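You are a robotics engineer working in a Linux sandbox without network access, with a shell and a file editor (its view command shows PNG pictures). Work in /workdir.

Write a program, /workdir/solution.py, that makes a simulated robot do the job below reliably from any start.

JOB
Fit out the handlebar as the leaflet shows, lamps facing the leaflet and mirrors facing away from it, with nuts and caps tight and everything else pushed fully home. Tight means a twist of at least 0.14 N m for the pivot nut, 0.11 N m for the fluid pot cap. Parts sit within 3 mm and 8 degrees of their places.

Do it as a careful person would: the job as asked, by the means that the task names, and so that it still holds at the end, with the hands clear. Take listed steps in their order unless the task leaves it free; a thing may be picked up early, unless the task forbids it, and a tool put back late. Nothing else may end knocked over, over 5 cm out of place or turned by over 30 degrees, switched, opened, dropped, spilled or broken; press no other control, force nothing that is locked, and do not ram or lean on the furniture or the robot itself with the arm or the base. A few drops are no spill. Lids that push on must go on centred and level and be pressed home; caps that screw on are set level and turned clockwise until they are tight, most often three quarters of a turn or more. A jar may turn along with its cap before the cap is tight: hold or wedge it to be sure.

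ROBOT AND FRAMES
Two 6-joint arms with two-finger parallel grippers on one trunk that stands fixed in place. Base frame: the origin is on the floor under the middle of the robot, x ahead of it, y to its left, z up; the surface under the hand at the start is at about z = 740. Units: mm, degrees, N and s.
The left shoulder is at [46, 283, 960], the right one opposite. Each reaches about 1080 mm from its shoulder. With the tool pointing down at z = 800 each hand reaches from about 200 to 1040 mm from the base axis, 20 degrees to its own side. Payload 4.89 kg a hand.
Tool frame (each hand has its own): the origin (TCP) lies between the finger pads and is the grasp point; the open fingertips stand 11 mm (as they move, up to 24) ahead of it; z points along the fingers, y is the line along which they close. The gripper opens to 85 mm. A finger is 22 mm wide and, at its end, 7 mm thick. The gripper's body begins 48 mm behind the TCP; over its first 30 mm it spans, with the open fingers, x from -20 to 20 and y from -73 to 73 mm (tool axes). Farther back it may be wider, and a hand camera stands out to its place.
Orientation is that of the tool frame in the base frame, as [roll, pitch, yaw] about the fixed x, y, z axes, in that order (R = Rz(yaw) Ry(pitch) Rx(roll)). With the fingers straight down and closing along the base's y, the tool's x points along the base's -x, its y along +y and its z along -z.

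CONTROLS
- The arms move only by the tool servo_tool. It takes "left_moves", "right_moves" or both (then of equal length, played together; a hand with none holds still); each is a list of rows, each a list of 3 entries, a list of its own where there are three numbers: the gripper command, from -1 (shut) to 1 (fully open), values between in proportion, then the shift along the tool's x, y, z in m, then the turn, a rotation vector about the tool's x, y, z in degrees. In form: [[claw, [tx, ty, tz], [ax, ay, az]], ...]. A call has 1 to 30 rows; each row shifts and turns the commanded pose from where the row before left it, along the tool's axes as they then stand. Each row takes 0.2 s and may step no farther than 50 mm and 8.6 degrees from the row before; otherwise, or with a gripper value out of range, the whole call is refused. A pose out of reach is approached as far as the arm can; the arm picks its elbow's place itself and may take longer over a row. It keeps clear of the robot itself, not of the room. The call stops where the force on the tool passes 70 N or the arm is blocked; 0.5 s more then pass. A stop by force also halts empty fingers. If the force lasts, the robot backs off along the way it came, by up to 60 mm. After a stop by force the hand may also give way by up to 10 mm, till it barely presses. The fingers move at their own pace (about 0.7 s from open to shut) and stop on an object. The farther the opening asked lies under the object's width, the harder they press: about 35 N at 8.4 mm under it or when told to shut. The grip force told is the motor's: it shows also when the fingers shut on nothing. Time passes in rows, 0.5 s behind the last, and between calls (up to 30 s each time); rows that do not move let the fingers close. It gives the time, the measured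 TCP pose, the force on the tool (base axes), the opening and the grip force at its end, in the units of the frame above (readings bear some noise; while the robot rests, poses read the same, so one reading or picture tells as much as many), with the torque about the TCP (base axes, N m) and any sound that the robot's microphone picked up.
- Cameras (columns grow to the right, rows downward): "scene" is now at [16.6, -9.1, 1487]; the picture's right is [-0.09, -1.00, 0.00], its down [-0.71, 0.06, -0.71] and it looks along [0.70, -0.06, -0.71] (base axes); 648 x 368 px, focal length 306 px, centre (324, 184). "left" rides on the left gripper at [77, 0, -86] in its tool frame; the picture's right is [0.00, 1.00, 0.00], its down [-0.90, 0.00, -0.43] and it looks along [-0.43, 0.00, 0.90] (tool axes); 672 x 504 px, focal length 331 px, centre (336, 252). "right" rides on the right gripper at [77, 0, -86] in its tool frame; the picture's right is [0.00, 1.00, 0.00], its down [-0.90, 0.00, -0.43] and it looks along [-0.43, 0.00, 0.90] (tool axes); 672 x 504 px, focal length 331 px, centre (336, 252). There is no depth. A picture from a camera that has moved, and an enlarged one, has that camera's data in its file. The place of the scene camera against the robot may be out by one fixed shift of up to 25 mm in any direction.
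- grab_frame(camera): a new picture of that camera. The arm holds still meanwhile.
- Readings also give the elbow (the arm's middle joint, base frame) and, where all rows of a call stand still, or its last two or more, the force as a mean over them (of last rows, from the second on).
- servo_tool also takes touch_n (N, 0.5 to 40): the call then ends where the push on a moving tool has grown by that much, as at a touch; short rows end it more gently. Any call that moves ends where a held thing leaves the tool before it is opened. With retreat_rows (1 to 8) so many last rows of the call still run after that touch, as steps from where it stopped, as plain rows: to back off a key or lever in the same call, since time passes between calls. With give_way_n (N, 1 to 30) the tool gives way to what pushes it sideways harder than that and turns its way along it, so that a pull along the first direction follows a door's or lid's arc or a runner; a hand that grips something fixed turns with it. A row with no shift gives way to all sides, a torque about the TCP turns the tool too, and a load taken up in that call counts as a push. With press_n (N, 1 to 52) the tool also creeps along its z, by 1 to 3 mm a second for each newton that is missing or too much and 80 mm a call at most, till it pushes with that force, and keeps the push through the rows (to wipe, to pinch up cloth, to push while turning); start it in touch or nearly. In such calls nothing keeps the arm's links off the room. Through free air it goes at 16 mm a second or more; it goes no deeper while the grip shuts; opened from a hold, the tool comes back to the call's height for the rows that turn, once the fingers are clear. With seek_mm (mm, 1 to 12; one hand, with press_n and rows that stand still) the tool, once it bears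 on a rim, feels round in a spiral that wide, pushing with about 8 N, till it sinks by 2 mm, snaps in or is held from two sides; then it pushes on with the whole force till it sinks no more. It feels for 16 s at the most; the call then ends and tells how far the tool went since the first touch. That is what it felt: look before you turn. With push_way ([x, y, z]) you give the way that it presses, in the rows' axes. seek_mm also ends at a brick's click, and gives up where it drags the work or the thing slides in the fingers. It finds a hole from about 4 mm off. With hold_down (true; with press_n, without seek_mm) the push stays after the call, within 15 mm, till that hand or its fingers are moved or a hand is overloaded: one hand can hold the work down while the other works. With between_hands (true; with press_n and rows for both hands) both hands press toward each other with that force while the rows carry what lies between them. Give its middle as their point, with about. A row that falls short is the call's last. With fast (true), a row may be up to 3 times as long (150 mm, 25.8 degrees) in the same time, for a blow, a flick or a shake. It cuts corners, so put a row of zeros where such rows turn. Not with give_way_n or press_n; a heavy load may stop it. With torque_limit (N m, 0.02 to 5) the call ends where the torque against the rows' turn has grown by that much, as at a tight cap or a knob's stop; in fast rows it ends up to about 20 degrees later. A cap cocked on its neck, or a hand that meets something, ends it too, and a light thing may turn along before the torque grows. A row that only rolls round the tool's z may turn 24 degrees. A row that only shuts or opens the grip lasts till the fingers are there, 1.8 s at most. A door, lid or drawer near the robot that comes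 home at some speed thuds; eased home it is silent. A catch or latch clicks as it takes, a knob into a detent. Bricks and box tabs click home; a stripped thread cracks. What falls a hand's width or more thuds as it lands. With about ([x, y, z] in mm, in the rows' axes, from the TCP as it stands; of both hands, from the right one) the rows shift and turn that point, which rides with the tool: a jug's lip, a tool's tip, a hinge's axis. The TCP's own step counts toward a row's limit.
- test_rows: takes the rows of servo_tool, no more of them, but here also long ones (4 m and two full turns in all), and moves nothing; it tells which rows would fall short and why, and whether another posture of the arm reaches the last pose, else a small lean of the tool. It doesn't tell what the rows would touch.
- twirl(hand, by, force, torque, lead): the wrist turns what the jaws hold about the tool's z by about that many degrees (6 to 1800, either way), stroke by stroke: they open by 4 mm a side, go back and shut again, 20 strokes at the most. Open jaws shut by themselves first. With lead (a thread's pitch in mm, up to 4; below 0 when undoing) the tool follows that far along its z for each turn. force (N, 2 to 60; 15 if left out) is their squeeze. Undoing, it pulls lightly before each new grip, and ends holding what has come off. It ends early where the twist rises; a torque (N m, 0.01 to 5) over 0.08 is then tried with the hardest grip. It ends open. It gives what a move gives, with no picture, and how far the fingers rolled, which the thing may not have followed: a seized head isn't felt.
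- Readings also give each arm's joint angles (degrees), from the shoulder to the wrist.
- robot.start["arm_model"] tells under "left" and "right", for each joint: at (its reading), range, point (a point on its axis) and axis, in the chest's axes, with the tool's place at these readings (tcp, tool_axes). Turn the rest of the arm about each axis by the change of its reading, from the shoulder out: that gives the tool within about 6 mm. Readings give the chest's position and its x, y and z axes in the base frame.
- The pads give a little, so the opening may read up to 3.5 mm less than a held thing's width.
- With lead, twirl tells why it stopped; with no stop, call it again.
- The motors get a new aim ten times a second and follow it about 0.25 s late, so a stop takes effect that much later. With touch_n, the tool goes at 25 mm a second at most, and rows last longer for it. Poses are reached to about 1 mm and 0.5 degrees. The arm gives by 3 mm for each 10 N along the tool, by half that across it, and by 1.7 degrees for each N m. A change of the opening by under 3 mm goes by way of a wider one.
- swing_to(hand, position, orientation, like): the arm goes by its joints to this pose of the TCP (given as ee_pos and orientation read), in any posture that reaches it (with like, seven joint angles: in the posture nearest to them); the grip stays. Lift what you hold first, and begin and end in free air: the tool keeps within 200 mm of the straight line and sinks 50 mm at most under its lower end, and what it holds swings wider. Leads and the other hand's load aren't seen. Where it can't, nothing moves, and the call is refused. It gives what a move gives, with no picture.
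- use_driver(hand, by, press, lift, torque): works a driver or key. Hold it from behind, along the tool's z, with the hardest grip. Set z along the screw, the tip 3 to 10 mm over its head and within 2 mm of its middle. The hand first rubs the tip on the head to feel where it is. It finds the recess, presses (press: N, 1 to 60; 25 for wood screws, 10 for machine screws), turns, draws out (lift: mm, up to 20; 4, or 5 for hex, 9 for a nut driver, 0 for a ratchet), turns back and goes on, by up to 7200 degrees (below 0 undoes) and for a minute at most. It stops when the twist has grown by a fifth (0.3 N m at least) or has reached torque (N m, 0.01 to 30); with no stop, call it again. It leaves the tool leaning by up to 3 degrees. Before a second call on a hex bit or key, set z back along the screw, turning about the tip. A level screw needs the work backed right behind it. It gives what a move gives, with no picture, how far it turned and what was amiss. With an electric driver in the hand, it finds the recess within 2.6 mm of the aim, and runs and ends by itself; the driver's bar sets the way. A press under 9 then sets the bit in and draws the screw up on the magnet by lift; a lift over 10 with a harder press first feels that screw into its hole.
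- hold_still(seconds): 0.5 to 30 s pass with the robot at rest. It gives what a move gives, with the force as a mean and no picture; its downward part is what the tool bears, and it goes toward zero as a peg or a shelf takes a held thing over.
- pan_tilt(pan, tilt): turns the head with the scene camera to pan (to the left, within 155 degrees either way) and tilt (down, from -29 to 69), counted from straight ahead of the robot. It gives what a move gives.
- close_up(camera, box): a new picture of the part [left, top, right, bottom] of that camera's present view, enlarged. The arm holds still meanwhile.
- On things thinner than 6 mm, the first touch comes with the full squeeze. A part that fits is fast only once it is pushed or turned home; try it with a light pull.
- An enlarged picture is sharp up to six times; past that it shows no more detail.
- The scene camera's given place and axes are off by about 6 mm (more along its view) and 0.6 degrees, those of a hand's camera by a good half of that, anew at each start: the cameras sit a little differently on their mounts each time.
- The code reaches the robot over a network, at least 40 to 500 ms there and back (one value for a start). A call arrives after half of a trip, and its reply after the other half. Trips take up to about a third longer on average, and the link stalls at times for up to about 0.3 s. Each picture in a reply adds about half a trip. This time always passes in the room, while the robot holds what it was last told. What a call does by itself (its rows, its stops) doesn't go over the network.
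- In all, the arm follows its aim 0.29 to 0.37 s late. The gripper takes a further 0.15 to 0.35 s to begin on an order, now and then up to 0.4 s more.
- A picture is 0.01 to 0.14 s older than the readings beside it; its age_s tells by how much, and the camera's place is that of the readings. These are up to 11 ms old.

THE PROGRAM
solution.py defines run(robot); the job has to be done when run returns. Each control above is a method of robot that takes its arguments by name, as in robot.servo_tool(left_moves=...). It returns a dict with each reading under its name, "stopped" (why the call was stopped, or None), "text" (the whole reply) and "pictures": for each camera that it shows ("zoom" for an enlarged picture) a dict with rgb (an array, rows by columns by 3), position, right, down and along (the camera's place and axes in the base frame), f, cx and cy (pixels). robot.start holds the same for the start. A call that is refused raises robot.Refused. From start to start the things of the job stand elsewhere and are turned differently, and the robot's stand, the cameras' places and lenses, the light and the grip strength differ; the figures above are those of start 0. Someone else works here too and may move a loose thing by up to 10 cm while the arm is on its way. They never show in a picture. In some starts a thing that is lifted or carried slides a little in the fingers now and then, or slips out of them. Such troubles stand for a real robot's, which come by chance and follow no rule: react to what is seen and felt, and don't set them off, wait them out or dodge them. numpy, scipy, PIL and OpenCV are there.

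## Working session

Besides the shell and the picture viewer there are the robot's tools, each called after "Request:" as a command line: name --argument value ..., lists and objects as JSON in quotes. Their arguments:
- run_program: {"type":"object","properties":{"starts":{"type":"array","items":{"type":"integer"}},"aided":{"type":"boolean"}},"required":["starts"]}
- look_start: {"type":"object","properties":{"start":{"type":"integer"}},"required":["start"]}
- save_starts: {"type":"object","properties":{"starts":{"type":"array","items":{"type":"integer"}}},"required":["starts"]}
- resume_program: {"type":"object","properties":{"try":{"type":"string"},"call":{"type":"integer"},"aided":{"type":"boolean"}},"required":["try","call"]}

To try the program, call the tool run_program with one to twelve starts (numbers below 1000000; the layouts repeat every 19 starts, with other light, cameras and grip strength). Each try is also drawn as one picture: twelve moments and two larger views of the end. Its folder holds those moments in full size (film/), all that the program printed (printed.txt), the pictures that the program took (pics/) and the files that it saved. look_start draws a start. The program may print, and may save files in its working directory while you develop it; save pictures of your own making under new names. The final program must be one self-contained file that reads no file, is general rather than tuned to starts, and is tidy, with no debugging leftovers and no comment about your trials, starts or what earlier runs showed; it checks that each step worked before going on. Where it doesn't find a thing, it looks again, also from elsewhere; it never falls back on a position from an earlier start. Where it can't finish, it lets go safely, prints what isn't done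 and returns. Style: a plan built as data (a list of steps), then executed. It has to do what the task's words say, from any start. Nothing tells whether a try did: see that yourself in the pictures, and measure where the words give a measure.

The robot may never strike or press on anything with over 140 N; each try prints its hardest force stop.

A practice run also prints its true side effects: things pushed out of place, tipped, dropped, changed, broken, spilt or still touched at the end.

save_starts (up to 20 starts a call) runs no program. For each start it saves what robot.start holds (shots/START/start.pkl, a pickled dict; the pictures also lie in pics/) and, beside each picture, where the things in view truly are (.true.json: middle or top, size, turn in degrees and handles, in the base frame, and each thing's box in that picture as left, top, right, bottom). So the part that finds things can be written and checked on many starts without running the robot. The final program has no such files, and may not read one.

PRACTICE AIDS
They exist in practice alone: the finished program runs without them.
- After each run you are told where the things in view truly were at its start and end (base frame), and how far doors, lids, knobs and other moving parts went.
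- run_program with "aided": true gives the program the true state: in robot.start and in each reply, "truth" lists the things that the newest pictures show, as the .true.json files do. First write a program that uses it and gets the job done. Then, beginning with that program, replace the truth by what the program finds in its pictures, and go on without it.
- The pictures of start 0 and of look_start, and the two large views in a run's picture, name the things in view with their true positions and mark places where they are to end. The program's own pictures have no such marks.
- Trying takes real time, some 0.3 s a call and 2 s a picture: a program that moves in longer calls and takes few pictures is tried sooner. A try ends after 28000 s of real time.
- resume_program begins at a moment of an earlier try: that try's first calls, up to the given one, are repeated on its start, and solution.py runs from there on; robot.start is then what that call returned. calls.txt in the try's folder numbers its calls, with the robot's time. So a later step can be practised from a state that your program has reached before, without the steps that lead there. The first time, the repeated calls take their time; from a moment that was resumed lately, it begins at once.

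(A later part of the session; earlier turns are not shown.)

```bash
cd /workdir; cat src/c_models.py src/d_parts.py
```

```text
# ---------------------------------------------------------------- the things of the job

def bar_solids():
    solids = [lathed(None, Y, (0, 0, 0), [(-300, 11), (300, 11)]),
              lathed(None, Z, (0, 0, 0), [(-94, 20), (-15, 20)]),
              block(None, (-45, 0), (-9, 9), (-45, -28)),
              block("black", (-18.6, 18.6), (-29.6, 29.6), (-18.4, 8), 2),
              block("blue", (-54.4, 54.4), (-59.4, 59.4), (-100, -92), 1),
              block("black", (-14, 14), (-22, 22), (8, 27.5)),
              block("black", (47.2, 68.8), (-83.7, 83.7), (-29, -22.7), 1),
              block("black", (15, 52), (-11.6, 11.6), (-29, -22), 1),
              block("black", (48.3, 67.7), (-14.7, 14.7), (-23, -2.4)),
              block(None, (-62.8, -41.2), (-10.8, 10.8), (-34, -8))]
    for side in (1, -1):
        solids += [block("black", (-15.7, 15.7), (side * 62.3, side * 149.2), (-15.3, 12), 2),
                   block("black", (-10.8, 10.8), (side * 118.3, side * 137.8), (10, 28.5)),
                   block("black", (15, 69.7), (side * 114.2, side * 145.7), (-13.2, -6.5), 1),
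                   block("black", (42.4, 69.8), (side * 140, side * 157.7), (-13.2, -6.5), 1),
                   block("black", (48.3, 67.7), (side * 63.2, side * 80.8), (-23, -2.4)),
                   lathed("pale", Z, (0, side * 80, 0), [(12, 15), (27.3, 15), (28.3, 14)]),
                   lathed("pale", Z, (0, side * 80, 0), [(26, 9.6), (34.6, 9.6)])]
    return solids


def pod_solids(colour, button_xs, button_top):
    return [lathed("black", Y, (0, 0, 0), [(-16, 7.7), (-15, 8.7), (15, 8.7), (16, 7.7)], flats=(13.3, 13.3)),
            block(colour, button_xs, (-9.8, 9.8), (21.5, button_top), 1.2),
            block(None, (-25.5, -20), (-9, 9), (-11, 12))]


def grip_solids(side):
    return [lathed("black", side * Y, (0, 0, 0), [(-54, 16.3), (57, 16.3), (58, 15.3)]),
            lathed("black", side * Y, (0, 0, 0), [(-58, 19), (-57, 20), (-54, 20), (-53, 19)])]


def weight_solids(side):
    return [lathed("red", side * Y, (0, 0, 0), [(2, 15.3), (3, 15.8), (18.2, 15.8), (20.5, 12.8), (22.3, 6.6)]),
            lathed("black", side * Y, (0, 0, 0), [(2, 7.8), (-9.5, 7.8), (-10.5, 6.8)])]


def lever_solids(side):
    """The origin lies under the eye; the shaft is given by points (x, y, half width) on its middle line."""
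    shaft = [(0, 0, 5.5), (-1.5, 16, 5.6), (-1.5, 30, 5.3), (2.5, 44, 5.5), (6.8, 60, 5.2), (5.7, 82, 5.1),
             (3.9, 105, 4.9), (6.8, 126, 4.8), (11.2, 148, 4.3)]

    def disc(x, y, radius):
        return lathed("steel", Z, (x, side * y, 0), [(0, radius - 1), (1, radius), (11, radius), (12, radius - 1)])

    def bead(x, y, radius):
        profile = [(6 + way * height, share * radius) for height, share in ((2, 1), (4.3, 0.78), (6, 0.4))
                   for way in (1, -1)]
        return lathed("steel", Z, (x, side * y, 0), profile).points

    links = [Solid(np.vstack([bead(*one), bead(*two)]), "steel") for one, two in zip(shaft, shaft[1:])]
    return [disc(0, 0, 10.3), disc(*shaft[-1][:2], 7.4)] + links


def nut_solids():
    return [lathed("yellow", Z, (0, 0, 0), [(5.2, 9), (6.2, 9.9), (19.3, 9.9), (20.3, 8.9)]),
            lathed("yellow", Z, (0, 0, 0), [(0, 6.8), (7, 6.8)])]


def cap_solids():
    return [lathed("black", Z, (0, 0, 0), [(0, 15), (1, 15.6), (12.7, 15.6), (13.7, 14.6)])]


def peg(half_x, half_y, top):
    """Parts that plug in have their origin at the end of the peg."""
    return block(None, (-half_x, half_x), (-half_y, half_y), (0, top))


def key_solids():
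    return [block("blue", (-3.8, 3.8), (-12, 12), (23.5, 47), 3), peg(2, 4.5, 24)]


def display_solids():
    return [block("black", (-24.4, 24.4), (-39.5, 39.5), (12.2, 31.9), 3.5),
            block("pale", (-11, 21.3), (-35.7, 35.7), (31, 32.2)), peg(5, 12, 13)]


def indicator_solids():
    return [block("black", (-10.3, 2.6), (-15.3, 15.3), (23.1, 47.5), 3),
            block("orange", (1.9, 12.7), (-14.3, 14.3), (24.8, 45.2), 3),
            block("orange", (-6.3, 9.2), (-12.2, 12.2), (44, 48.1), 1), peg(6, 4, 24)]


def headlamp_solids():
    return [lathed("black", X, (0, 0, 50), [(-18.1, 19.5), (-16.6, 21.5), (15, 24.6)]),
            lathed(None, X, (0, 0, 50), [(16.5, 25.5), (21.2, 25.5)]), peg(5, 9, 27)]


def mirror_solids():
    stalk = [lathed(None, Z, foot, [(0, 3.6), (1, 3.6)]).points for foot in ((0, 0, 40), (4, 0, 122))]
    head = [(-2.4, 22.3), (-1.4, 24.3), (9.7, 24.3), (12.7, 20.3)]
    return [block("black", (-9, 9), (-8.7, 8.7), (14.2, 42), 2), Solid(np.vstack(stalk), "black"),
            lathed("black", X, (0, 0, 149), head, flats=(23.4, 6.4)), peg(6, 4, 15)]


DOWN = np.diag([-1.0, 1.0, -1.0])  # the tool with its fingers down and its camera toward the robot
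TABLE = -100.0  # the height of the table top in the bar's frame
BAR = bar_solids()
LEAFLET = [Solid([(x, y, z) for x, z in ((135, -80), (235, 170), (400, 170), (400, -80)) for y in (-270, 270)])]
HOVER = 15  # the gap between a part and its first touch when it is lined up
LEAN = 40  # of a part that is let go to topple


def outward(side):
    """The tool with its fingers down, closing across the bar, and its camera toward that side."""
    return turn(Z, -90 * side) @ DOWN


@dataclass(eq=False)
class Grasp:
    tool: Pose  # in the part's frame
    width: float
    cost: float  # how far it is from the handiest grasp of its part


def pinches(point, width, bite, tool, cost=0):
    """All grasps that close on a point along the given tool's y.

    The fingertips go a bite beyond the point. Where room is short they go less far, or take it with a corner only.
    """
    grasps, holds = [], [(0, bite, 0), (0, bite - 4, 32), (9.5, 1, 80), (-9.5, 1, 80)]
    for pitch, flip, (aside, depth, extra) in itertools.product(range(-165, 181, 15), (0, 180), holds):
        R = tool @ turn(Y, pitch) @ turn(Z, flip)
        grasps.append(Grasp(Pose(point + R @ (aside, 0, depth - finger_reach(width)), R), width,
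                            cost + abs(pitch) + flip / 6 + extra))
    return grasps


@dataclass
class Thread:
    pitch: float
    angle: float  # from being set on until tight
    torque: float
    lift: float  # how high over its home the part stands when it is set on


@dataclass(eq=False)
class Part:
    name: str
    side: int  # 1 if the left hand fits it, -1 if the right one does
    solids: list
    grasps: list
    home: Pose
    way: np.ndarray  # the direction in which it goes on
    run: float  # from its first touch to its home
    height: float  # of its origin over the table as it is laid out
    on_stand: bool = True
    snaps: bool = True
    axis: np.ndarray = None  # about which it looks the same after every step
    step: int = 15
    thread: Thread = None
    pose: Pose = None  # where it was last seen
    lost: bool = False  # it has to be searched for
    fitted: bool = False

    @cached_property
    def points(self):
        points = np.vstack([solid.points for solid in self.solids])
        return points[ConvexHull(points).vertices]

    @cached_property
    def middle(self):
        return np.average([solid.points.mean(axis=0) for solid in self.solids], axis=0,
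                          weights=[solid.volume for solid in self.solids])

    @cached_property
    def spins(self):
        """The turns that leave the part looking the same."""
        if self.axis is None:
            return [Pose()]
        return [Pose(R=turn(self.axis, angle)) for angle in range(0, 360, self.step)]

    def depth(self, downs):
        """How high the middle is when the part stands on the table with these directions down."""
        return ((self.points - self.middle) @ np.transpose(downs)).max(axis=0)

    def standing(self, down):
        R = Rotation.align_vectors([-Z], [down])[0].as_matrix()
        return Pose(Z * (TABLE - (self.points @ R[2]).min()), R)

    @cached_property
    def rests(self):
        """The ways in which the part can lie on the table: those from which any small tilt lifts its middle."""
        downs = []
        for down in sorted(ConvexHull(self.points).equations[:, :3], key=self.depth):
            tilted = unit(down + np.vstack([0.15 * BALL, 0.35 * BALL]))
            if (self.depth(tilted) > self.depth(down) - 0.1).all() and all(
                    spin.place(down) @ other < 0.9 for other in downs for spin in self.spins):
                downs.append(down)
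        return [self.standing(down) for down in downs]

    @cached_property
    def landings(self):
        """Poses from which the part settles into a rest, flat or leaning: (the rest's number, the lean, the pose)."""
        landings = [(number, 0, rest) for number, rest in enumerate(self.rests)]
        for (number, rest), other in itertools.product(enumerate(self.rests), self.rests):
            if abs(rest.R[2] @ other.R[2]) < 0.3:
                edge = unit(np.cross(rest.R[2], other.R[2]))
                leaning, steeper = (turn(edge, lean) @ -rest.R[2] for lean in (LEAN, LEAN + 10))
                if self.depth(steeper) > self.depth(leaning):
                    landings.append((number, LEAN, self.standing(leaning)))
        return landings

    def short(self, pose):
        """How far the part is from its home, along its way."""
        return (self.home.p - pose.p) @ self.way

    def started(self, pose):
        """Whether the part is on its way home, between its hovering place and its seat."""
        short = self.short(pose)
        return -5 < short < self.run + HOVER + 5 and (self.home - short * self.way).apart(pose)[0] < 15

    def seen_near(self, view, pose):
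        """Where a view shows the part, which is at this pose on the bar or has not come quite so far."""
        poses = [refine([view], self.solids, pose - back * self.way, [4 * self.way, X, Y, Z], 2 * np.eye(3),
                        (4, 3, 2), (0.5, 0.5)) for back in (0, 4, 8)]
        return poses[np.argmax([match([view], self.solids, each) - 0.03 * n for n, each in enumerate(poses)])]

    def turned(self, pose, limit):
        """The pose in all headings up to the limit, in steps fine enough for a search."""
        if len(self.spins) > 2 and abs(pose.R[2] @ self.axis) > 0.95:
            return [pose]
        step = min(np.degrees(5.5 / np.linalg.norm((self.points - self.middle) @ pose.R[:2].T, axis=1).max()), 15)
        return [Pose(R=turn(Z, step * n)) @ pose for n in range(-int(limit / step), int(limit / step) + 1)]

    def laid_out(self):
        return self.turned(Pose(Z * (TABLE + self.height)), 15 if self.on_stand else 45)

    def tumbled(self):
        return [pose for rest in self.rests for pose in self.turned(rest, 180)]


def catalogue():
    """The first pinches of each part are the usual ones; the others serve when it has fallen over."""
    parts = [
        Part("key", 1, key_solids(), pinches((0, 0, 37), 8, 9, outward(1)) + pinches((0, 0, 36), 24, 6, DOWN, 40),
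             Pose((-52, 0, -26)), -Z, 18, 6, axis=Z, step=180),
        Part("display", -1, display_solids(),
             pinches((0, 0, 24), 50, 5, outward(-1)) + pinches((0, 0, 22), 79, 6, DOWN, 40),
             Pose((0, 0, 15.5)), -Z, 12, 6),
        Part("headlamp", 1, headlamp_solids(),
             pinches((1.5, 0, 50), 39, 6, outward(1)) + pinches((10, 0, 50), 50, 6, DOWN, 40),
             Pose((58, 0, -16)), -Z, 14, 6),
    ]
    pods = {1: pod_solids("yellow", (-11.9, 3.6), 26.7), -1: pod_solids("red", (-11, 7.8), 30.1)}
    for word, side in (("left", 1), ("right", -1)):
        tool, out = outward(side), side * Y
        parts += [
            Part(f"{word} switch pod", side, pods[side],
                 pinches((-2, 0, 0), 47.5, 12, tool) + pinches((0, 0, 0), 32, 12, DOWN, 40),
                 Pose(166 * out), -out, 150, 22, on_stand=False),
            Part(f"{word} grip", side, grip_solids(side), pinches((0, 0, 0), 32, 11, tool),
                 Pose(240 * out), -out, 118, 24, snaps=False, axis=Y),
            Part(f"{word} weight", side, weight_solids(side), pinches(14 * out, 32, 5, tool),
                 Pose(298 * out), -out, 13, 24, axis=Y),
            Part(f"{word} lever", side, lever_solids(side),
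                 pinches((0, 0, 7), 20.8, 5, tool) + pinches((0, 0, 6), 12, 1, turn(Y, 90) @ tool, 40),
                 Pose((56, side * 128, -6)), -Z, 21, 9, snaps=False),
            Part(f"{word} nut", side, nut_solids(), pinches((0, 0, 14), 20, 7, tool),
                 Pose((56, side * 128, 6)), -Z, 9, 0, on_stand=False, snaps=False, axis=Z,
                 thread=Thread(1.0, 2170, 0.22, 6)),
            Part(f"{word} cap", side, cap_solids(), pinches((0, 0, 9), 31.1, 6, tool),
                 Pose((0, side * 80, 28)), -Z, 7, 0, on_stand=False, snaps=False, axis=Z,
                 thread=Thread(1.25, 1060, 0.18, 3.7)),
            Part(f"{word} indicator", side, indicator_solids(),
                 pinches((1, 0, 36), 24, 8, tool) + pinches((-2, 0, 36), 30.6, 6, DOWN, 40),
                 Pose((58, side * 72, -14)), -Z, 12, 6),
            Part(f"{word} mirror", side, mirror_solids(),
                 pinches((-0.4, 0, 28.6), 18, 6, turn(Y, -40) @ DOWN) + pinches((0, 0, 28.6), 18, 6, tool, 40),
                 Pose((0, side * 128, 15)), -Z, 14, 6),
        ]
    return {part.name: part for part in parts}
```

```bash
cd /workdir; cat src/e_hand.py src/f_grasps.py
```

```text
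# ---------------------------------------------------------------- a hand

WORKPLACE = Pose((700, 0, 740 - TABLE))  # stands in for the bar's frame until the bar has been seen
WIDE_OPEN = 85
TRAVEL_HEIGHT = 125
STIFFNESS = 2.6  # of the arm, in N per mm


class Trouble(Exception):
    """Something did not go as it should."""


class Hand:
    """An arm with its gripper and camera. Its poses and forces are in the bar's frame."""

    def __init__(self, robot, name, side):
        self.robot, self.name, self.side = robot, name, side
        self.frame, self.mount, self.sounds, self.opening = WORKPLACE, HAND_CAMERA, "", WIDE_OPEN
        self.read(robot.start)
        self.aim = self.pose

    def read(self, reply):
        R = Rotation.from_euler("xyz", reply[f"{self.name}_orientation"], degrees=True).as_matrix()
        self.pose = self.frame.inverse() @ Pose(reply[f"{self.name}_ee_pos"], R)
        self.force = np.array(reply[f"{self.name}_force"]) @ self.frame.R
        self.gap, self.stopped = reply[f"{self.name}_finger_gap"], reply["stopped"] or ""
        self.sounds += str(reply.get("heard") or "")

    def rebase(self, bar, views=()):
        """Count from this newly measured pose of the bar."""
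        back = bar.inverse()
        self.frame, self.pose, self.aim = self.frame @ bar, back @ self.pose, back @ self.aim
        for view in views:
            view.tool = back @ view.tool

    def look(self):
        picture = self.robot.grab_frame(camera=self.name)["pictures"][self.name]
        return View(picture, self.pose, self.mount, self.gap)

    def row(self, shift=(0, 0, 0), spin=(0, 0, 0)):
        return [float(np.clip(2 * self.opening / WIDE_OPEN - 1, -1, 1)),
                [float(x) / 1000 for x in shift], [float(x) for x in spin]]

    def rows(self, start, end, step):
        spin = turn_between(start.R, end.R)
        n = int(max(start.apart(end)[0] / step, np.linalg.norm(spin) / 8.5)) + 1
        return [self.row((end.p - start.p) @ start.R @ turn(spin, i / n) / n, spin / n) for i in range(n)]

    def servo(self, rows, **options):
        for first in range(0, len(rows), 30):
            self.read(self.robot.servo_tool(**{f"{self.name}_moves": rows[first:first + 30]}, **options))
            if self.stopped:
                break

    def move(self, *legs, step=45):
        """Go through free air from pose to pose; a leg may be a pair of a pose and its own step length."""
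        rows = []
        for leg in legs:
            target, length = leg if isinstance(leg, tuple) else (leg, step)
            rows += self.rows(self.aim, target, length)
            self.aim = target
        self.servo(rows + [self.row()])
        distance, angle = self.pose.apart(self.aim)
        if self.stopped or distance > 15 or angle > 6:
            self.aim = self.pose
            raise Trouble(self.stopped or "the arm fell short of its aim")
        share = 1 if distance > 3 else 0.5  # a small miss is partly the arm's own scatter
        self.aim = Pose(self.aim.p + share * (self.pose.p - self.aim.p),
                        self.aim.R @ turn(turn_between(self.aim.R, self.pose.R), share))

    def travel(self, target, *before, height=TRAVEL_HEIGHT):
        """Go to a pose over the top of everything, after the given legs. The wrist never turns the long way."""
        start = self.aim if not before else before[-1][0] if isinstance(before[-1], tuple) else before[-1]
        up, over = (pose + Z * max(0, height - pose.p[2]) for pose in (start, target))
        via = [Pose((up.p + over.p) / 2, DOWN)] if abs(twist(up.R) - twist(over.R)) > 150 else []
        self.move(*before, up, *via, over, (target + Z * min(25, over.p[2] - target.p[2]), 35), (target, 15))

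    def feel(self, target, touch=6, step=5):
        """Go straight toward a pose, but stop at a touch."""
        start = self.aim
        self.servo(self.rows(start, target, step), touch_n=touch)
        way = unit(target.p - start.p + 1e-9)
        self.aim = Pose(target.p + way * ((self.pose.p - target.p) @ way), target.R) if self.stopped else target

    def press(self, force, way, **options):
        """Push with this force; the aim is then as far ahead of the tool as the arm has given."""
        self.servo([self.row()] * 3, press_n=force, push_way=[float(x) for x in way @ self.aim.R], **options)
        self.aim = self.pose + way * max(0, -self.force @ way) / STIFFNESS

    def unload(self, way):
        for _ in range(3):
            load = -self.force @ way
            if load < 4:
                break
            target = self.aim - way * load / STIFFNESS
            self.servo(self.rows(self.aim, target, 3))
            self.aim = target

    def jaws(self, opening):
        if opening != self.opening:
            self.opening = opening
            self.servo([self.row()])

    def twirl(self, angle, thread):
        """Turn what is between the fingers by this angle at most, and tell whether it has come tight."""
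        turned = 0
        while abs(angle - turned) > 30:
            by = float(np.clip(angle - turned, -720, 720))
            tighten = {"torque": thread.torque} if by > 0 else {}
            reply = self.robot.twirl(hand=self.name, by=by, force=15 if by > 0 else 40,
                                     lead=thread.pitch * np.sign(by), **tighten)
            self.read(reply)
            self.aim, self.opening = self.pose, self.gap
            turned += np.sign(by) * abs(reply["fingers rolled"])
            if "twist" in self.stopped or abs(reply["fingers rolled"]) < 10:
                break
        return "torque asked for" in self.stopped


def twist(R):
    """How far a tool is turned about its own z, counted from DOWN."""
    _, _, z, w = Rotation.from_matrix(DOWN.T @ R).as_quat(canonical=True)
    return np.degrees(2 * np.arctan2(z, w))


def tilt(R):
    return np.degrees(np.arccos(np.clip(-R[2, 2], -1, 1)))


def station(target, distance, elevation, heading=0):
    """The pose of a tool whose camera looks at the target from this distance."""
    camera = turn(Z, heading) @ turn(Y, elevation - 90) @ DOWN @ turn(Z, 90)
    return Pose(target - distance * camera[:, 2], camera) @ HAND_CAMERA.inverse()


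# ---------------------------------------------------------------- choosing grasps

LOOK = Pose((-20, 0, -85))  # from a grasp to the pose from which the camera sees the part best
BACK = Pose((0, 0, -45))  # from a grasp to where the fingers are clear of the part
LIFT = 25  # frees any part from its stand
SPARE, LET_GO = 14, 7  # how much wider than a part the fingers open to take it and to leave it
MAX_TILT = 60


@lru_cache
def gripper_skin(opening):
    """Points all over the fingers, the palm, the camera and the wrist, in the tool frame."""
    palm, *fingers = finger_solids(min(opening, WIDE_OPEN))
    bulk = [palm, block(None, (35, 102), (-24, 24), (-125, -72)), lathed(None, Z, (0, 0, 0), [(-300, 55), (-150, 48)])]
    return np.vstack([solid.skin(4) for solid in fingers[:2]] + [solid.skin(7) for solid in fingers[2:]]
                     + [solid.skin(12) for solid in bulk])


def gripper_at(tools, opening):
    return np.vstack([tool.place(gripper_skin(round(opening))) for tool in tools])


def room(points, things, enough=6.0):
    """How near the points come to any of the things, given as (pose, solids) pairs."""
    for pose, solids in things:
        local = pose.inverse().place(points)
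        local = local[within(local, np.vstack([solid.points for solid in solids]), enough)]
        for solid in solids:
            near = local[within(local, solid.points, enough)]
            if len(near):
                enough = min(enough, (near @ solid.planes[:, :3].T + solid.planes[:, 3]).max(axis=1).min())
    return enough


def within(points, others, margin):
    return ((points > others.min(axis=0) - margin) & (points < others.max(axis=0) + margin)).all(axis=1)


def approach(tool):
    """Poses along the way to and from a grasp."""
    return [tool, tool @ Pose(BACK.p / 2), tool @ BACK, tool @ LOOK]


def awkwardness(side, tool):
    """How hard it is for that side's arm to hold its tool like this; its wrist cannot go far beyond the bar."""
    if tilt(tool.R) > MAX_TILT + 1 or abs(twist(tool.R)) > 135 or tool.place((0, 0, -330))[0] > 100:
        return np.inf
    return tilt(tool.R) + 0.1 * abs(twist(tool.R) - twist(outward(side)))


def lowest(tool, openings):
    """The height over the table of the gripper's lowest point at these openings."""
    return min((gripper_skin(round(opening)) @ tool.R[2]).min() for opening in openings) + tool.p[2] - TABLE


def can_take(pose, grasp):
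    tool = pose @ grasp.tool
    return tilt(tool.R) <= MAX_TILT + 1 and lowest(tool, (grasp.width, grasp.width + SPARE)) > 1


def can_fit(part, grasp, things):
    """Whether the part can be brought home in this grasp. What is screwed on must be held along its axis."""
    tool = part.home @ grasp.tool
    if awkwardness(part.side, tool) == np.inf or (part.thread and grasp.cost > 0):
        return False
    path = approach(tool) + [tool - part.way * part.run * share for share in (0.3, 0.6, 1)]
    return room(gripper_at(path, grasp.width + LET_GO), things + [(part.home, part.solids)], 1) > 0.5


def drop_poses(part, grasp):
    """For each way of lying that this grasp can give the part: its number, a cost and the pose to let go in.

    Where the gripper cannot lay the part flat, it stands it on the table leaning, to topple the rest of the way.
    """
    drops = []
    for (number, lean, pose), spin in itertools.product(part.landings, part.spins):
        tool = pose @ spin @ grasp.tool
        if tilt(tool.R) <= MAX_TILT + 1:
            fall = max(0, 0.5 - lowest(tool, [grasp.width]))
            if fall < (1.5 if lean else 6):
                drops.append((number, 3 * lean + 15 * fall + tilt(tool.R), pose @ spin + Z * fall))
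    return drops


def detours(part, things):
    """For each way of lying, how often the part must still be laid down before it can be fitted."""
    usable = [[grasp for grasp in part.grasps if any(can_take(rest @ spin, grasp) for spin in part.spins)]
              for rest in part.rests]
    counts = [0 if any(can_fit(part, grasp, things) for grasp in grasps) else np.inf for grasps in usable]
    leads = [{number for grasp in grasps for number, _, _ in drop_poses(part, grasp)} for grasps in usable]
    for _ in range(3):
        counts = [min([count] + [1 + counts[number] for number in lead]) for count, lead in zip(counts, leads)]
    return counts


def cheapest(options, room_for):
    """The cheapest of the (cost, ...) options, where a tight fit costs extra and none at all is out."""
    best, best_cost = None, np.inf
    for cost, *option in sorted(options, key=lambda option: option[0]):
        if cost >= best_cost:
            break
        space = room_for(*option)
        if space > 1 and cost + 10 * (6 - space) < best_cost:
            best, best_cost = option, cost + 10 * (6 - space)
    return best


def choose_grasp(part, things, failed):
    """A grasp for the part as it lies, best one in which it can be fitted and unlike those that have failed.

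    Round parts are spun to suit.
    """
    def cost_of(tool):
        repeats = sum(distance < 8 and angle < 25 for distance, angle in map(tool.apart, failed))
        return awkwardness(part.side, tool) + 25 * repeats ** 2

    def room_for(pose, grasp):
        tool = pose @ grasp.tool
        path = approach(tool) + [tool + LIFT * Z, tool @ BACK + LIFT * Z]
        return min(room(gripper_at(path, grasp.width + SPARE), things),
                   3 * room(gripper_at(path[:3], grasp.width + SPARE), [(pose, part.solids)], 2))

    options = [(grasp.cost + cost_of(pose @ grasp.tool), pose, grasp)
               for pose in (part.pose @ spin for spin in part.spins) for grasp in part.grasps if can_take(pose, grasp)]
    fits = lru_cache(None)(lambda grasp: can_fit(part, grasp, things))
    choice = cheapest(options, lambda pose, grasp: room_for(pose, grasp) if fits(grasp) else 0)
    if not choice:
        counts = detours(part, things)
        onward = lru_cache(None)(lambda grasp: min(
            [np.inf] + [300 * counts[number] + cost for number, cost, _ in drop_poses(part, grasp)]))
        choice = cheapest([(cost - 0.8 * grasp.cost + onward(grasp), pose, grasp) for cost, pose, grasp in options],
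                          room_for)
    if not choice:
        raise Trouble("the fingers cannot get at it")
    part.pose, grasp = choice
    return grasp


def choose_drop(part, grasp, things, stands, area):
    """A free spot within the area, and a pose in which to leave the held part there for a better grasp."""
    counts, options = detours(part, things), []
    spots = [np.array([x, y, 0]) for x in np.arange(*area[:, 0], 20) for y in np.arange(*area[:, 1], 20)]
    drops = [(300 * counts[number] + cost, pose) for number, cost, pose in drop_poses(part, grasp)]
    for (cost, pose), heading in itertools.product(sorted(drops, key=lambda drop: drop[0])[:3], range(0, 360, 30)):
        pose = Pose(R=turn(Z, heading)) @ pose
        cost += awkwardness(part.side, pose @ grasp.tool) + 0.2 * min(pose.apart(s)[1] for s in part.spins)
        pose = pose - pose.place(part.middle) * (1, 1, 0)
        options += [(cost + 0.2 * np.linalg.norm(spot - part.pose.p), pose + spot) for spot in spots]
    skin = np.vstack([solid.skin(10) for solid in part.solids])

    def room_for(pose):
        shadow = pose.place(skin) * (1, 1, 0) + Z * (TABLE + 5)
        overhead = np.vstack([shadow + Z * height for height in (0, 40, 80, 100)])
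        if not within(shadow[:, :2], area, 0).all() or room(shadow, stands, 8) < 8 or room(overhead, things, 22) < 22:
            return 0
        return room(gripper_at(approach(pose @ grasp.tool), grasp.width + SPARE), things + stands)

    choice = cheapest(options, room_for)
    if not choice:
        raise Trouble("there is no room to lay it down")
    return choice[0]
```

```bash
cd /workdir; cat src/g_bench.py; cat src/i_plan.py
```

```text
# ---------------------------------------------------------------- finding things

REACH = np.array([(-245, -230), (170, 540)])  # where the left hand searches; the right one's area mirrors it
FOUND = 0.65  # the match that it takes to have found a thing
STILL_THERE = 0.35  # and to believe that it is where the hand had it


class Bench:
    """What is known about the bar and the parts, and the looking that keeps it up to date."""

    def __init__(self, robot):
        self.hands = {1: Hand(robot, "left", 1), -1: Hand(robot, "right", -1)}
        self.parts = catalogue()
        self.stands, self.places = [], []

    def things(self, but=None):
        return [(Pose(), BAR), (Pose(), LEAFLET)] + [(part.pose, part.solids) for part in self.parts.values()
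                                                     if part.pose and part is not but]

    def park(self, side):
        hand, rest = self.hands[side], Pose((-220, 480 * side, 260), outward(side))
        if hand.aim.apart(rest)[0] > 80:
            hand.opening = WIDE_OPEN
            hand.travel(rest)

    def lever_under(self, part):
        return self.parts[part.name.replace("nut", "lever")] if "nut" in part.name else None

    def look(self, hand, part=None, tool=None):
        """A picture of a part, taken from the given pose of the tool or from where it is."""
        if tool:
            hand.travel(tool)
        view = hand.look()
        view.screens = self.things(but=part) if part else []
        return view

    def find_bar(self, hand):
        poses = [Pose(R=turn(Z, heading)) for heading in range(-20, 21, 2)]
        for x, y in ((0, 0), (-90, 0), (0, 200), (0, -200), (90, 0)):
            view = self.look(hand, tool=station(np.array([x, y, 0]), 380, 70))
            guesses = [refine([view], BAR, guess, [X, Y, Z], [Z], (10, 6, 4, 3))
                       for guess in sweep(view, BAR, poses, np.array([(x - 100, y - 120), (x + 100, y + 120)]))]
            for guess in sorted(guesses, key=lambda guess: -match([view], BAR, guess))[:1]:
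                if match([view], BAR, guess) > 0.45:
                    for each in self.hands.values():
                        each.rebase(guess)
                    return
        raise Trouble("the handlebar is not to be seen")

    def survey(self, side):
        """Measure the bar and the hand's camera on it, then find the parts that this hand will fit."""
        hand = self.hands[side]
        self.park(-side)
        hand.jaws(WIDE_OPEN)
        if hand.frame is WORKPLACE:
            self.find_bar(hand)
        views = [self.look(hand, tool=station(np.array([10, 20 * side, -10]), 280, elevation, heading * side))
                 for elevation, heading in ((68, 0), (52, 70), (27, 0), (52, -80))]
        hand.mount, bar = calibrate(views, BAR, Pose())
        hand.rebase(bar, views)
        if match(views, BAR, Pose()) < 0.45:
            raise Trouble("the handlebar does not look as the leaflet shows it")
        views += [self.look(hand, tool=station(np.array([x, y * side, z]), 330, elevation))
                  for x, y, z, elevation in ((-140, 110, -90, 80), (-120, 360, -90, 80), (100, 380, -40, 50))]
        for part in self.parts.values():
            if part.side == side:
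                part.pose = self.identify(part, views, part.laid_out())
                part.lost = not part.pose
                if part.pose:
                    self.note_place(part)

    def note_place(self, part):
        """Where a part was laid out there is table, and maybe a stand, with its twin on the other side."""
        corners = part.pose.place(part.points)[:, :2]
        self.places.append(corners)
        for mirror in (1, -1) if part.on_stand else ():
            xs, ys = np.transpose([corners.min(axis=0) - 10, corners.max(axis=0) + 10])
            self.stands.append((Pose(), [block(None, xs, mirror * ys, (TABLE, TABLE + 18))]))

    def identify(self, part, views, poses, near=None):
        """Where the views show a part lying in one of these ways, if at all. Of twins, the one on its own side."""
        others = self.things(but=part)
        area = np.sort(REACH * (1, part.side), axis=0) if near is None else near[:2] + [[-100], [100]]
        for view in views:
            view.screens = others
        sightings = []
        for view in views:
            for pose in sweep(view, part.solids, poses, area, keep=3 + len(poses) // 30):
                pose = refine([view], part.solids, pose, [X, Y], [Z], (4, 3, 2))
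                if (match([view], part.solids, pose) > FOUND - 0.1 and room(pose.place([part.middle]), others) > 4
                        and all(max(pose.apart(other)) > 4 for _, other in sightings)):
                    pose = refine(views, part.solids, pose, [X, Y], [Z], (3, 2))
                    sightings.append((match(views, part.solids, pose), pose))
        sightings = [(score + 0.06 * np.tanh(part.side * pose.p[1] / 80), pose)
                     for score, pose in sightings if score > FOUND]
        return max(sightings, key=lambda sighting: sighting[0])[1] if sightings else None

    def search(self, hand, part):
        """Look for a part where it was last, then from one place after another, and confirm it from aside.

        Returns the views that show it.
        """
        last = part.pose.place(part.middle) if part.pose else np.array([-140, 110 * part.side, TABLE])
        spots = [np.array([x, y * part.side, TABLE + 10]) for x in (-140, 70) for y in (-90, 130, 370)]
        spots = [np.append(last[:2], TABLE + 10)] + sorted(spots, key=lambda spot: np.linalg.norm(spot - last))
        tools = [station(spot, 350, 80) for spot in spots]
        tools += [station(np.array([20, y * part.side, TABLE]), 400, 45) for y in (0, 300)]
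        part.pose, hand.opening, poses = None, WIDE_OPEN, part.laid_out() + part.tumbled()
        for tool in filter(self.clear, tools):
            views = [self.look(hand, part, tool)]
            guess = self.identify(part, views, poses)
            if guess:
                middle = guess.place(part.middle)
                asides = [station(middle, 380, 58, heading * part.side) for heading in (-45, 45, 0)]
                views += [self.look(hand, part, aside) for aside in list(filter(self.clear, asides))[:2]]
                part.pose = self.identify(part, views, poses, middle)
            if part.pose:
                part.pose = refine(views, part.solids, part.pose, [X, Y, Z], [X, Y, Z], (4, 3, 2, 2))
                part.lost = False
                return views
        raise Trouble("it is not to be seen")

    def free_place(self, part, grasp):
        """Where to lay the held part down for a better grasp: somewhere among the places of the parts."""
        places = np.vstack(self.places)
        area = np.array([places.min(axis=0), places.max(axis=0)])
        return choose_drop(part, grasp, self.things(but=part), self.stands, area)

    def clear(self, tool):
        return room(gripper_at([tool], WIDE_OPEN), self.things(), 20) >= 20

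    def sight(self, hand, part, failed):
        """Go over a part and measure how it lies. Returns the grasp to take it with."""
        views = []
        for _ in range(5):
            if part.lost:
                views = self.search(hand, part)
            grasp = choose_grasp(part, self.things(but=part), failed)
            hand.opening = grasp.width + SPARE
            close = self.look(hand, part, part.pose @ grasp.tool @ LOOK)
            if part.started(part.pose):
                return grasp
            pose = refine(views + [close], part.solids, part.pose, *([[X, Y, Z]] * 2 if views else ([X, Y], [Z])))
            part.lost = match([close], part.solids, pose) < FOUND - 0.1
            if not part.lost:
                distance, angle = pose.apart(part.pose)
                part.pose = pose
                if distance < 5 and angle < 8:
                    return grasp
        raise Trouble("its place cannot be made out")

# ---------------------------------------------------------------- the plan

def fit(bench, name):
    Fitting(bench, name).run()


PLAN = [
    (Bench.survey, 1), (Bench.survey, -1),
    (fit, "right switch pod"), (fit, "left switch pod"),
    (fit, "left grip"), (fit, "right grip"), (fit, "right weight"), (fit, "left weight"),
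    (fit, "left lever"), (fit, "right lever"), (fit, "right nut"), (fit, "left nut"),
    (fit, "key"), (fit, "left cap"), (fit, "right cap"),
    (fit, "display"), (fit, "right indicator"), (fit, "left indicator"), (fit, "headlamp"),
    (fit, "left mirror"), (fit, "right mirror"),
]


def run(robot):
    bench = Bench(robot)
    try:
        for action, subject in PLAN:
            action(bench, subject)
    except (Trouble, robot.Refused) as trouble:
        print(f"Stopped: {trouble}")
    for side in bench.hands:
        with suppress(Trouble, robot.Refused):
            bench.park(side)
    left_over = [part.name for part in bench.parts.values() if not part.fitted]
    print("Not done: " + ", ".join(left_over) if left_over else "The handlebar is fitted out.")
```

```bash
cd /workdir; cat src/h_fitter.py; cat dev.py; cat lib.py
```

```text
# ---------------------------------------------------------------- fitting a part

ATTEMPTS = 8
PUSH = 18
LAST_TURN = 110  # of a nut or cap, before it is tight


class Fitting:
    """The work on one part, from the table to its home."""

    def __init__(self, bench, name):
        self.bench, self.part = bench, bench.parts[name]
        self.hand = bench.hands[self.part.side]
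        self.grasp = None
        self.hold = None  # the part's pose in the tool's frame, while the hand has it
        self.looks = None  # from the hold to the pose in which the model best covers the held part in a picture
        self.misses = 0  # with this hold
        self.source = None  # where the part was taken from
        self.failed = []  # poses of the tool in which the fingers did not get it

    def run(self):
        part = self.part
        for _ in range(ATTEMPTS):
            try:
                if not self.hold:
                    self.pick_up()
                if self.misses >= 2:
                    self.set_down(self.source)
                elif not can_fit(part, self.grasp, self.bench.things(but=part)):
                    self.set_down(self.bench.free_place(part, self.grasp))
                else:
                    self.put_on()
                    part.pose, part.fitted = part.home, True
                    return
            except Trouble as trouble:
                print(f"{part.name}: {trouble}")
                self.recover()
        if self.hold:
            self.set_down(self.source)
        raise Trouble(f"the {part.name} would not go on")

    @property
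    def held(self):
        return self.hand.pose @ self.hold

    def holding(self):
        return self.hand.opening == 0 and abs(self.hand.gap - self.grasp.width) < 3.5

    def check_grip(self):
        if not self.holding():
            raise Trouble("it is not between the fingers")

    def recover(self):
        """After a trouble, go on holding the part if it is still there; else open and back off."""
        hand, part = self.hand, self.part
        if self.hold and self.holding():
            self.misses += 1
            return
        if self.hold:
            part.pose, self.hold = self.held, None
            part.lost = not part.started(part.pose)
        elif hand.opening == 0:
            part.lost = True
        if hand.opening == 0:
            hand.jaws(self.grasp.width + SPARE)
        if room(gripper_at([hand.aim], hand.opening), self.bench.things(), 15) < 15 or hand.aim.p[2] < TABLE + 50:
            hand.feel(hand.aim @ BACK, touch=20)

    def pick_up(self):
        bench, hand, part = self.bench, self.hand, self.part
        bench.park(-part.side)
        self.grasp = bench.sight(hand, part, self.failed)
        tool = part.pose @ self.grasp.tool
        self.failed.append(tool)
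        for target in (tool @ BACK, tool):
            hand.feel(target)
            if hand.pose.apart(target)[0] > 4:
                raise Trouble("the hand met something on the way to it")
        hand.jaws(0)
        self.check_grip()
        hold = Pose((hand.pose.inverse() @ tool).p * (1, 0, 1)) @ self.grasp.tool.inverse()
        view = bench.look(hand, part)
        seen = refine([view], part.solids, hand.pose @ hold, np.eye(3), np.eye(3), (4, 3, 2), (2, 2))
        if match([view], part.solids, seen) < STILL_THERE and not part.started(part.pose):
            raise Trouble("it does not sit in the fingers as it should")
        self.hold, self.looks, self.misses = hold, (hand.pose @ hold).inverse() @ seen, 0
        if not part.started(part.pose):
            self.source = part.pose
            hand.move((hand.aim + LIFT * Z, 5), (hand.aim @ BACK + LIFT * Z, 25))
            self.check_grip()
        self.failed.pop()

    def bring(self, pose):
        """Carry the part to a pose, over the top of everything, and allow for any slide in the fingers."""
        hand, part = self.hand, self.part
        self.check_grip()
        if not (part.started(self.held) and part.started(pose)):
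            tool, points = pose @ self.hold.inverse(), self.hold.place(part.points)
            hanging = -min((points @ R[2]).min() for R in (hand.aim.R, tool.R))
            hand.travel(tool, height=max(TRAVEL_HEIGHT, 75 + hanging))
            self.check_grip()
        self.measure_hold()
        tool = pose @ self.hold.inverse()
        if max(hand.pose.apart(tool)) > 2:
            hand.move(tool, step=10)

    def measure_hold(self):
        """A part slides between the pads, and mostly downward."""
        hand, part = self.hand, self.part
        view, (across, closing, _) = self.bench.look(hand, part), hand.pose.R.T
        down = unit(closing * closing[2] - Z)
        poses = [refine([view], part.solids, self.held @ self.looks + slide * down, [4 * down, across], [closing],
                        (4, 3, 2, 2), (0.5, 1)) for slide in range(0, 17, 4)]
        scores = [match([view], part.solids, pose) - 0.02 * n for n, pose in enumerate(poses)]
        if max(scores) > max(STILL_THERE, match([view], part.solids, self.held @ self.looks) + 0.15):
            self.hold = hand.pose.inverse() @ poses[np.argmax(scores)] @ self.looks.inverse()

    def draw_off(self):
        """Take a part that has started on its way back out, unless it is fast. Tells whether it is free."""
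        hand, part = self.hand, self.part
        if part.started(self.held):
            hand.feel(hand.aim + part.way * (part.short(self.held) - part.run - HOVER), touch=12)
        return not part.started(self.held) or part.short(self.held) > part.run

    def let_go(self, spare):
        """Open the fingers and draw them back. Of two that stand one over the other, the lower one stays put."""
        hand, self.hold = self.hand, None
        if hand.opening == 0:
            upward = np.clip(5 * hand.aim.R[2, 1], -1, 1) * hand.aim.R[:, 1]
            hand.opening = hand.gap + spare
            hand.move(hand.aim + upward * spare / 2, hand.aim + upward * spare / 2)
        hand.move((hand.aim @ BACK, 12), (hand.aim @ LOOK, 25))

    def set_down(self, pose):
        hand, part = self.hand, self.part
        if self.draw_off():
            self.bring(pose + LIFT * Z)
            hand.feel(pose @ self.hold.inverse() - 1.5 * Z, touch=4, step=3)
            if self.held.p[2] > pose.p[2] + 4:
                hand.press(8, -Z, seek_mm=4)
            hand.unload(-Z)
        part.pose = self.held
        part.lost = not part.started(part.pose)
        self.let_go(LET_GO)

    def put_on(self):
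        hand, part = self.hand, self.part
        fast = not self.draw_off()
        if not fast:
            self.bring(part.home - part.way * (part.run + HOVER))
        hand.sounds = "snap" if fast and part.short(self.held) < 3 else ""
        self.seat()
        if part.thread:
            self.screw_on()
        else:
            self.push_home()
        self.let_go(LET_GO)
        self.check_home(fast)

    def seat(self):
        """Push the part on; wherever it bears too early, feel round for the way in."""
        hand, part = self.hand, self.part
        slack = part.thread.lift + 1.5 if part.thread else 3
        for spiral in (4, 4, 7):
            hand.feel(hand.aim + part.way * (part.short(self.held) + 3))
            self.check_grip()
            if not part.thread and (part.short(self.held) < slack or "snap" in hand.sounds):
                return
            hand.press(8 if part.thread else 15, part.way, seek_mm=spiral)
            self.check_grip()
            if part.short(self.held) < slack or "snap" in hand.sounds:
                return
        raise Trouble(f"it stops {part.short(self.held):.0f} mm short of its home")

    def push_home(self):
        hand, part = self.hand, self.part
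        for force in (PUSH, 2 * PUSH):
            hand.press(force, part.way)
            hand.unload(part.way)
            self.check_grip()
            if not part.snaps or "snap" in hand.sounds.split("pop")[-1]:
                return
        raise Trouble("it has not snapped in")

    def screw_on(self):
        hand, part, thread = self.hand, self.part, self.part.thread
        lever = self.bench.lever_under(part)
        part.pose, self.hold = self.held, None
        square = Pose(part.pose.p) @ self.grasp.tool
        if max(hand.pose.apart(square)) > 2.5:
            hand.jaws(self.grasp.width + SPARE)
            hand.feel(square)
        if hand.twirl(thread.angle - LAST_TURN, thread):
            jammed = part.short(hand.pose @ self.grasp.tool.inverse()) > 2.5
            hand.twirl(-thread.angle if jammed else -LAST_TURN, thread)
            if jammed:
                raise Trouble("it has jammed on its thread")
        if lever:
            self.straighten(lever)
        if not hand.twirl(900, thread):
            raise Trouble("it does not come tight")

    def straighten(self, lever):
        """A turning nut drags its lever round, so set the lever's end right before the nut bites."""
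        hand = self.hand
        nut = Pose(hand.pose.p, outward(hand.side))
        end = lever.solids[1].points.mean(axis=0)
        tool = lever.home @ Pose(R=turn(Z, 0.7)) @ Pose(end + Z * (finger_reach(14) - 12), outward(hand.side))
        hand.jaws(self.grasp.width + SPARE)
        hand.move((hand.aim + 60 * Z, 15), tool + 70 * Z)
        hand.jaws(45)
        hand.move(tool, step=15)
        for opening in (25, 14, 45):
            hand.jaws(opening)
        hand.move((tool + 70 * Z, 25), nut + 60 * Z)
        hand.jaws(self.grasp.width + SPARE)
        hand.move(nut + 20 * Z, step=20)
        hand.feel(nut)

    def check_home(self, felt_fast):
        """See that the part has stayed where the hand left it, and that a nut has its lever in line."""
        bench, hand, part = self.bench, self.hand, self.part
        part.pose, view = part.home, bench.look(hand, part)
        seen = part.seen_near(view, part.home)
        if match([view], part.solids, seen) < STILL_THERE:
            if not felt_fast:
                raise Trouble("it is not to be seen at its home")
        elif part.short(seen) > 2:
            part.pose = seen
            raise Trouble("it is not fully home")
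        lever = bench.lever_under(part)
        if lever:
            view = bench.look(hand, lever, lever.home @ Pose((0, 40 * part.side, 110), outward(part.side)))
            pose = refine([view], lever.solids, lever.home, [X / 4, Y / 4], [Z], (10, 6, 4, 3, 2))
            if pose.place(lever.middle)[0] - lever.home.place(lever.middle)[0] > 99:
                raise Trouble("its lever is out of line")


# ================================================================ development hooks
import pickle, sys, time
DEV = dict(n=0, t=0, part=None, fit=None, t0=time.time())
TRUE = {'pod': 'switch pod', 'grip': 'ribbed grip', 'weight': 'weight', 'lever': 'lever', 'nut': 'nut', 'cap': 'cap', 'key': 'key',
        'display': 'display', 'indicator': 'indicator', 'headlamp': 'headl', 'mirror': 'mirror'}
def _f(P): return '%s %s' % (P.p.round(1).tolist(), np.degrees(Rotation.from_matrix(P.R).as_rotvec()).round(1).tolist()) if P else None
def say(*a): print('%4d' % DEV['t'], *a)
_read = Hand.read
def read(self, reply):
    DEV['t'] = reply['time']; _read(self, reply)
    if reply.get('heard'): say('   heard', reply['heard'])
    if 'fingers rolled' in reply: say('      rolled', reply['fingers rolled'])
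    if self.stopped and 'changed by as much' not in self.stopped and 'sank and bears' not in self.stopped: say('   STOP', self.stopped, _f(self.pose), self.gap)
Hand.read = read
def look(self):
    g = self.robot.grab_frame(camera=self.name); pic = g['pictures'][self.name]
    fr = sys._getframe(1); fr = fr.f_back if fr.f_code.co_name == 'look' else fr
    tag = fr.f_code.co_name; F = DEV['fit']; DEV['n'] += 1
    pp = lambda P: (P.p, P.R) if P else None
    truth = []
    if F:
        est = (self.pose @ F.hold) if F.hold else F.part.pose
        mid = self.frame.place(est.place((F.part.points.max(0) + F.part.points.min(0)) / 2)) if est else np.zeros(3)
        truth = [t for t in g.get('truth', []) if TRUE[F.part.name.split()[-1]] in t['name']]
        for t in sorted(truth, key=lambda t: np.linalg.norm(t['centre'] - mid))[:1]:
            say('   #%d %s true' % (DEV['n'], tag), t['centre'], t['yaw'], t['tilt'], 'minus est', (t['centre'] - mid).round(1).tolist() if est else '')
    pickle.dump(dict(hand=self.name, tag=tag, part=F.part.name if F else None, t=DEV['t'], tool=pp(self.pose), mount=pp(self.mount), frame=pp(self.frame), gap=self.gap,
                     hold=pp(F.hold) if F else None, truth=g.get('truth'), poses={n: pp(p.pose) for n, p in DEV['bench'].parts.items()},
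                     jpg=cv2.imencode('.jpg', pic['rgb'][:, :, ::-1], [cv2.IMWRITE_JPEG_QUALITY, 97, cv2.IMWRITE_JPEG_SAMPLING_FACTOR, cv2.IMWRITE_JPEG_SAMPLING_FACTOR_444])[1],
                     pic={k: pic[k] for k in ('f', 'cx', 'cy')}), open('log_%03d.pkl' % DEV['n'], 'wb'))
    return View(pic, self.pose, self.mount, self.gap)
Hand.look = look
def wrap(cls, name, before=None, after=None):
    f = getattr(cls, name)
    def g(*a, **k):
        if before: before(*a, **k)
        r = f(*a, **k)
        if after: after(r, *a, **k)
        return r
    setattr(cls, name, g)
def _state(tag):
    def f(r, h, *a, **k):
        F = DEV['fit']
        if F and F.hold and F.part.home.apart(h.pose @ F.hold)[0] < F.part.run + 15:
            say('  ', tag if 'seek_mm' not in k else 'seek', ((h.pose @ F.hold).p - F.part.home.p).round(1).tolist(), 'F', h.force.round().astype(int).tolist(), 'gap', h.gap, 'S' if h.stopped else '')
    return f
wrap(Hand, 'feel', after=_state('feel')); wrap(Hand, 'press', after=_state('press'))
wrap(Hand, 'unload', after=_state('unload'))
wrap(Hand, 'twirl', after=lambda r, h, *a: say('   twirl', a[0], r, _f(h.pose), h.gap))
wrap(Hand, 'move', before=lambda h, *a, **k: DEV.update(goal=(a[-1][0] if isinstance(a[-1], tuple) else a[-1])),
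     after=lambda r, h, *a, **k: h.pose.apart(DEV['goal'])[0] > 3 and say('   missed by', (h.pose.p - DEV['goal'].p).round(1).tolist(), h.force.round().tolist()))
wrap(Fitting, 'measure_hold', before=lambda F: DEV.update(h0=F.hold), after=lambda r, F: F.hold is not DEV['h0'] and say('   SLID', _f(F.hold @ DEV['h0'].inverse())))
_seen_near = Part.seen_near
def seen_near(self, view, pose):
    r = _seen_near(self, view, pose); say('   home? match %.2f short %.1f' % (match([view], self.solids, r), self.short(r))); return r
Part.seen_near = seen_near
wrap(Bench, '__init__', after=lambda r, b, *a: DEV.update(bench=b))
wrap(Bench, 'survey', after=lambda r, b, s: say('survey', _f(b.hands[s].frame), 'mount', _f(HAND_CAMERA.inverse() @ b.hands[s].mount), 'lost', [p.name for p in b.parts.values() if p.lost], 'real %d' % (time.time() - DEV['t0'])))
wrap(Bench, 'search', before=lambda b, h, p: say('   SEARCH', p.name), after=lambda r, b, h, p: say('   found', _f(p.pose), 'match %.2f' % match(r, p.solids, p.pose)))
wrap(Bench, 'sight', after=lambda g, b, h, p, *a: say('   sighted', _f(p.pose), 'grasp cost', g.cost, 'tilt %d twist %d' % (tilt((p.pose @ g.tool).R), twist((p.pose @ g.tool).R))))
wrap(Fitting, 'run', before=lambda F: (DEV.update(fit=F), say(F.part.name.upper(), 'real %d' % (time.time() - DEV['t0']))))
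wrap(Fitting, 'set_down', before=lambda F, p: say('   SET DOWN', _f(p), 'tilt %d' % tilt((p @ F.hold.inverse()).R)), after=lambda r, F, p: say('   laid', _f(F.part.pose)))
wrap(Fitting, 'pick_up', after=lambda r, F: say('   picked gap', F.hand.gap))
import glob,pickle
exec(''.join(open(f).read() for f in sorted(glob.glob('/workdir/src/*.py'))))
def loadlog(d): return [pickle.load(open(f,'rb')) for f in sorted(glob.glob(d+'/log_*.pkl'))]
def gam(im,g): return (255*(im/255.)**g).astype(np.uint8)
def tile(ims,out,cols):
    h=max(i.shape[0] for i in ims);w=max(i.shape[1] for i in ims)
    ims=[cv2.copyMakeBorder(i,0,h-i.shape[0]+2,0,w-i.shape[1]+2,0) for i in ims]
    while len(ims)%cols: ims.append(ims[0]*0)
    cv2.imwrite(out,np.vstack([np.hstack(ims[i:i+cols]) for i in range(0,len(ims),cols)]))
def mkview(e,mount,frame=Pose()):
    v=View(e['pic'],frame.inverse()@Pose(e['p'],e['R']),mount,e.get('gap',85));v.rgb=e['pic']['rgb'];return v
def overlay(v,solids,pose,size=330,label='',g=0.7,pad=10):
    o=v.outline(solids,pose,spacing=2.5);uv=v.project(o.points)
    if len(uv)==0: return np.zeros((size,size,3),np.uint8)
    c=(uv.max(0)+uv.min(0))/2;h=(uv.max(0)-uv.min(0)).max()/2+pad;s=size/2/h
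    M=np.array([[s,0,size/2-.5-s*(c[0]-.5)],[0,s,size/2-.5-s*(c[1]-.5)]])
    im=cv2.warpAffine(gam(v.rgb[:,:,::-1],g),M,(size,size),flags=cv2.INTER_CUBIC)
    for q in uv[::max(1,int(1.6/s))]:
        q=(q-c)*s+size/2;x,y=int(q[0]),int(q[1])
        if 0<=x<size and 0<=y<size: im[y:y+1+(size>400),x:x+1+(size>400)]=(0,255,0)
    cv2.putText(im,label,(3,12),0,.42,(255,0,255));return im
def fmt(P): return '%s %s'%(P.p.round(1).tolist(),np.degrees(Rotation.from_matrix(P.R).as_rotvec()).round(1).tolist())
def tune(fn,par,obs,reaches=(6,4,3,2,2),free=None,prior=3.0,verbose=True):
    """obs: list of (view,pose). fn(**par)->solids. returns tuned par"""
    par=dict(par);keys=list(free or par);x0=np.array([par[k] for k in keys],float)
    for reach in reaches:
        S=fn(**par);SS=[fn(**{**par,k:par[k]+0.2}) for k in keys];J=[];r=[];w=[]
        for v,P in obs:
            o=v.outline(S,P)
            if len(o.points)==0: continue
            off,cl=v.edges(o,reach*max(1,v.f/600));uv=v.project(o.points);sc=v.f/np.linalg.norm(P.p-v.camera.p)
            sup=lambda s:(v.project(P.place(s.points))@o.normals.T).max(0)
            H=np.array([sup(s) for s in S]);col=np.array([list(COLOURS).index(s.colour) if s.colour else -1 for s in S])
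            own=np.argmin(abs(H-(uv*o.normals).sum(1))+1e3*(col[:,None]!=o.colours),0);i=np.arange(len(own))
            Jv=[]
            for S2 in SS:
                H2=np.array([H[j] if s.points.shape==S[j].points.shape and np.allclose(s.points,S[j].points) else sup(s) for j,s in enumerate(S2)])
                Jv.append((H2-H)[own,i]/0.2)
            k=max(1,v.f/600);J.append(np.array(Jv).T/k);r.append(off/k);w.append(cl)
        J=np.vstack(J);r=np.concatenate(r);w=np.concatenate(w);x=np.array([par[k] for k in keys],float);d=np.zeros(len(keys))
        for s in (1,.5,.25,.25):
            W=w/(1+((r-J@d)/(s*reach))**2);A=J.T*W@J+np.eye(len(keys))/prior**2*3
            d=np.linalg.solve(A,J.T@(W*r)-(x-x0)/prior**2*3)
        for k,v_ in zip(keys,x+d): par[k]=float(v_)
    if verbose: print({k:round(par[k],1) for k in keys},'med',np.median(abs(r[w>.5])).round(2),'weak',[k for k,s in zip(keys,np.sqrt(np.diag(np.linalg.inv(A)))) if s>0.4])
    return par
def loadrun(d):
    out=[]
    for f in sorted(glob.glob(d+'/log_*.pkl')):
        e=pickle.load(open(f,'rb'));e['n']=int(f[-7:-4])
        for k in ('tool','mount','frame','hold'): e[k]=Pose(*e[k]) if e[k] else None
        e['poses']={n:Pose(*p) if p else None for n,p in e['poses'].items()};out.append(e)
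    return out
CAT=catalogue()
def rgb_of(e): return cv2.imdecode(e['jpg'],1)[:,:,::-1].copy()
def view_of(e,screens=True):
    rgb=rgb_of(e);v=View({**e['pic'],'rgb':rgb},e['tool'],e['mount'],e['gap']);v.rgb=rgb
    if screens: v.screens=[(Pose(),BAR)]+[(p,CAT[n].solids) for n,p in e['poses'].items() if p and n!=e['part']]
    return v
```

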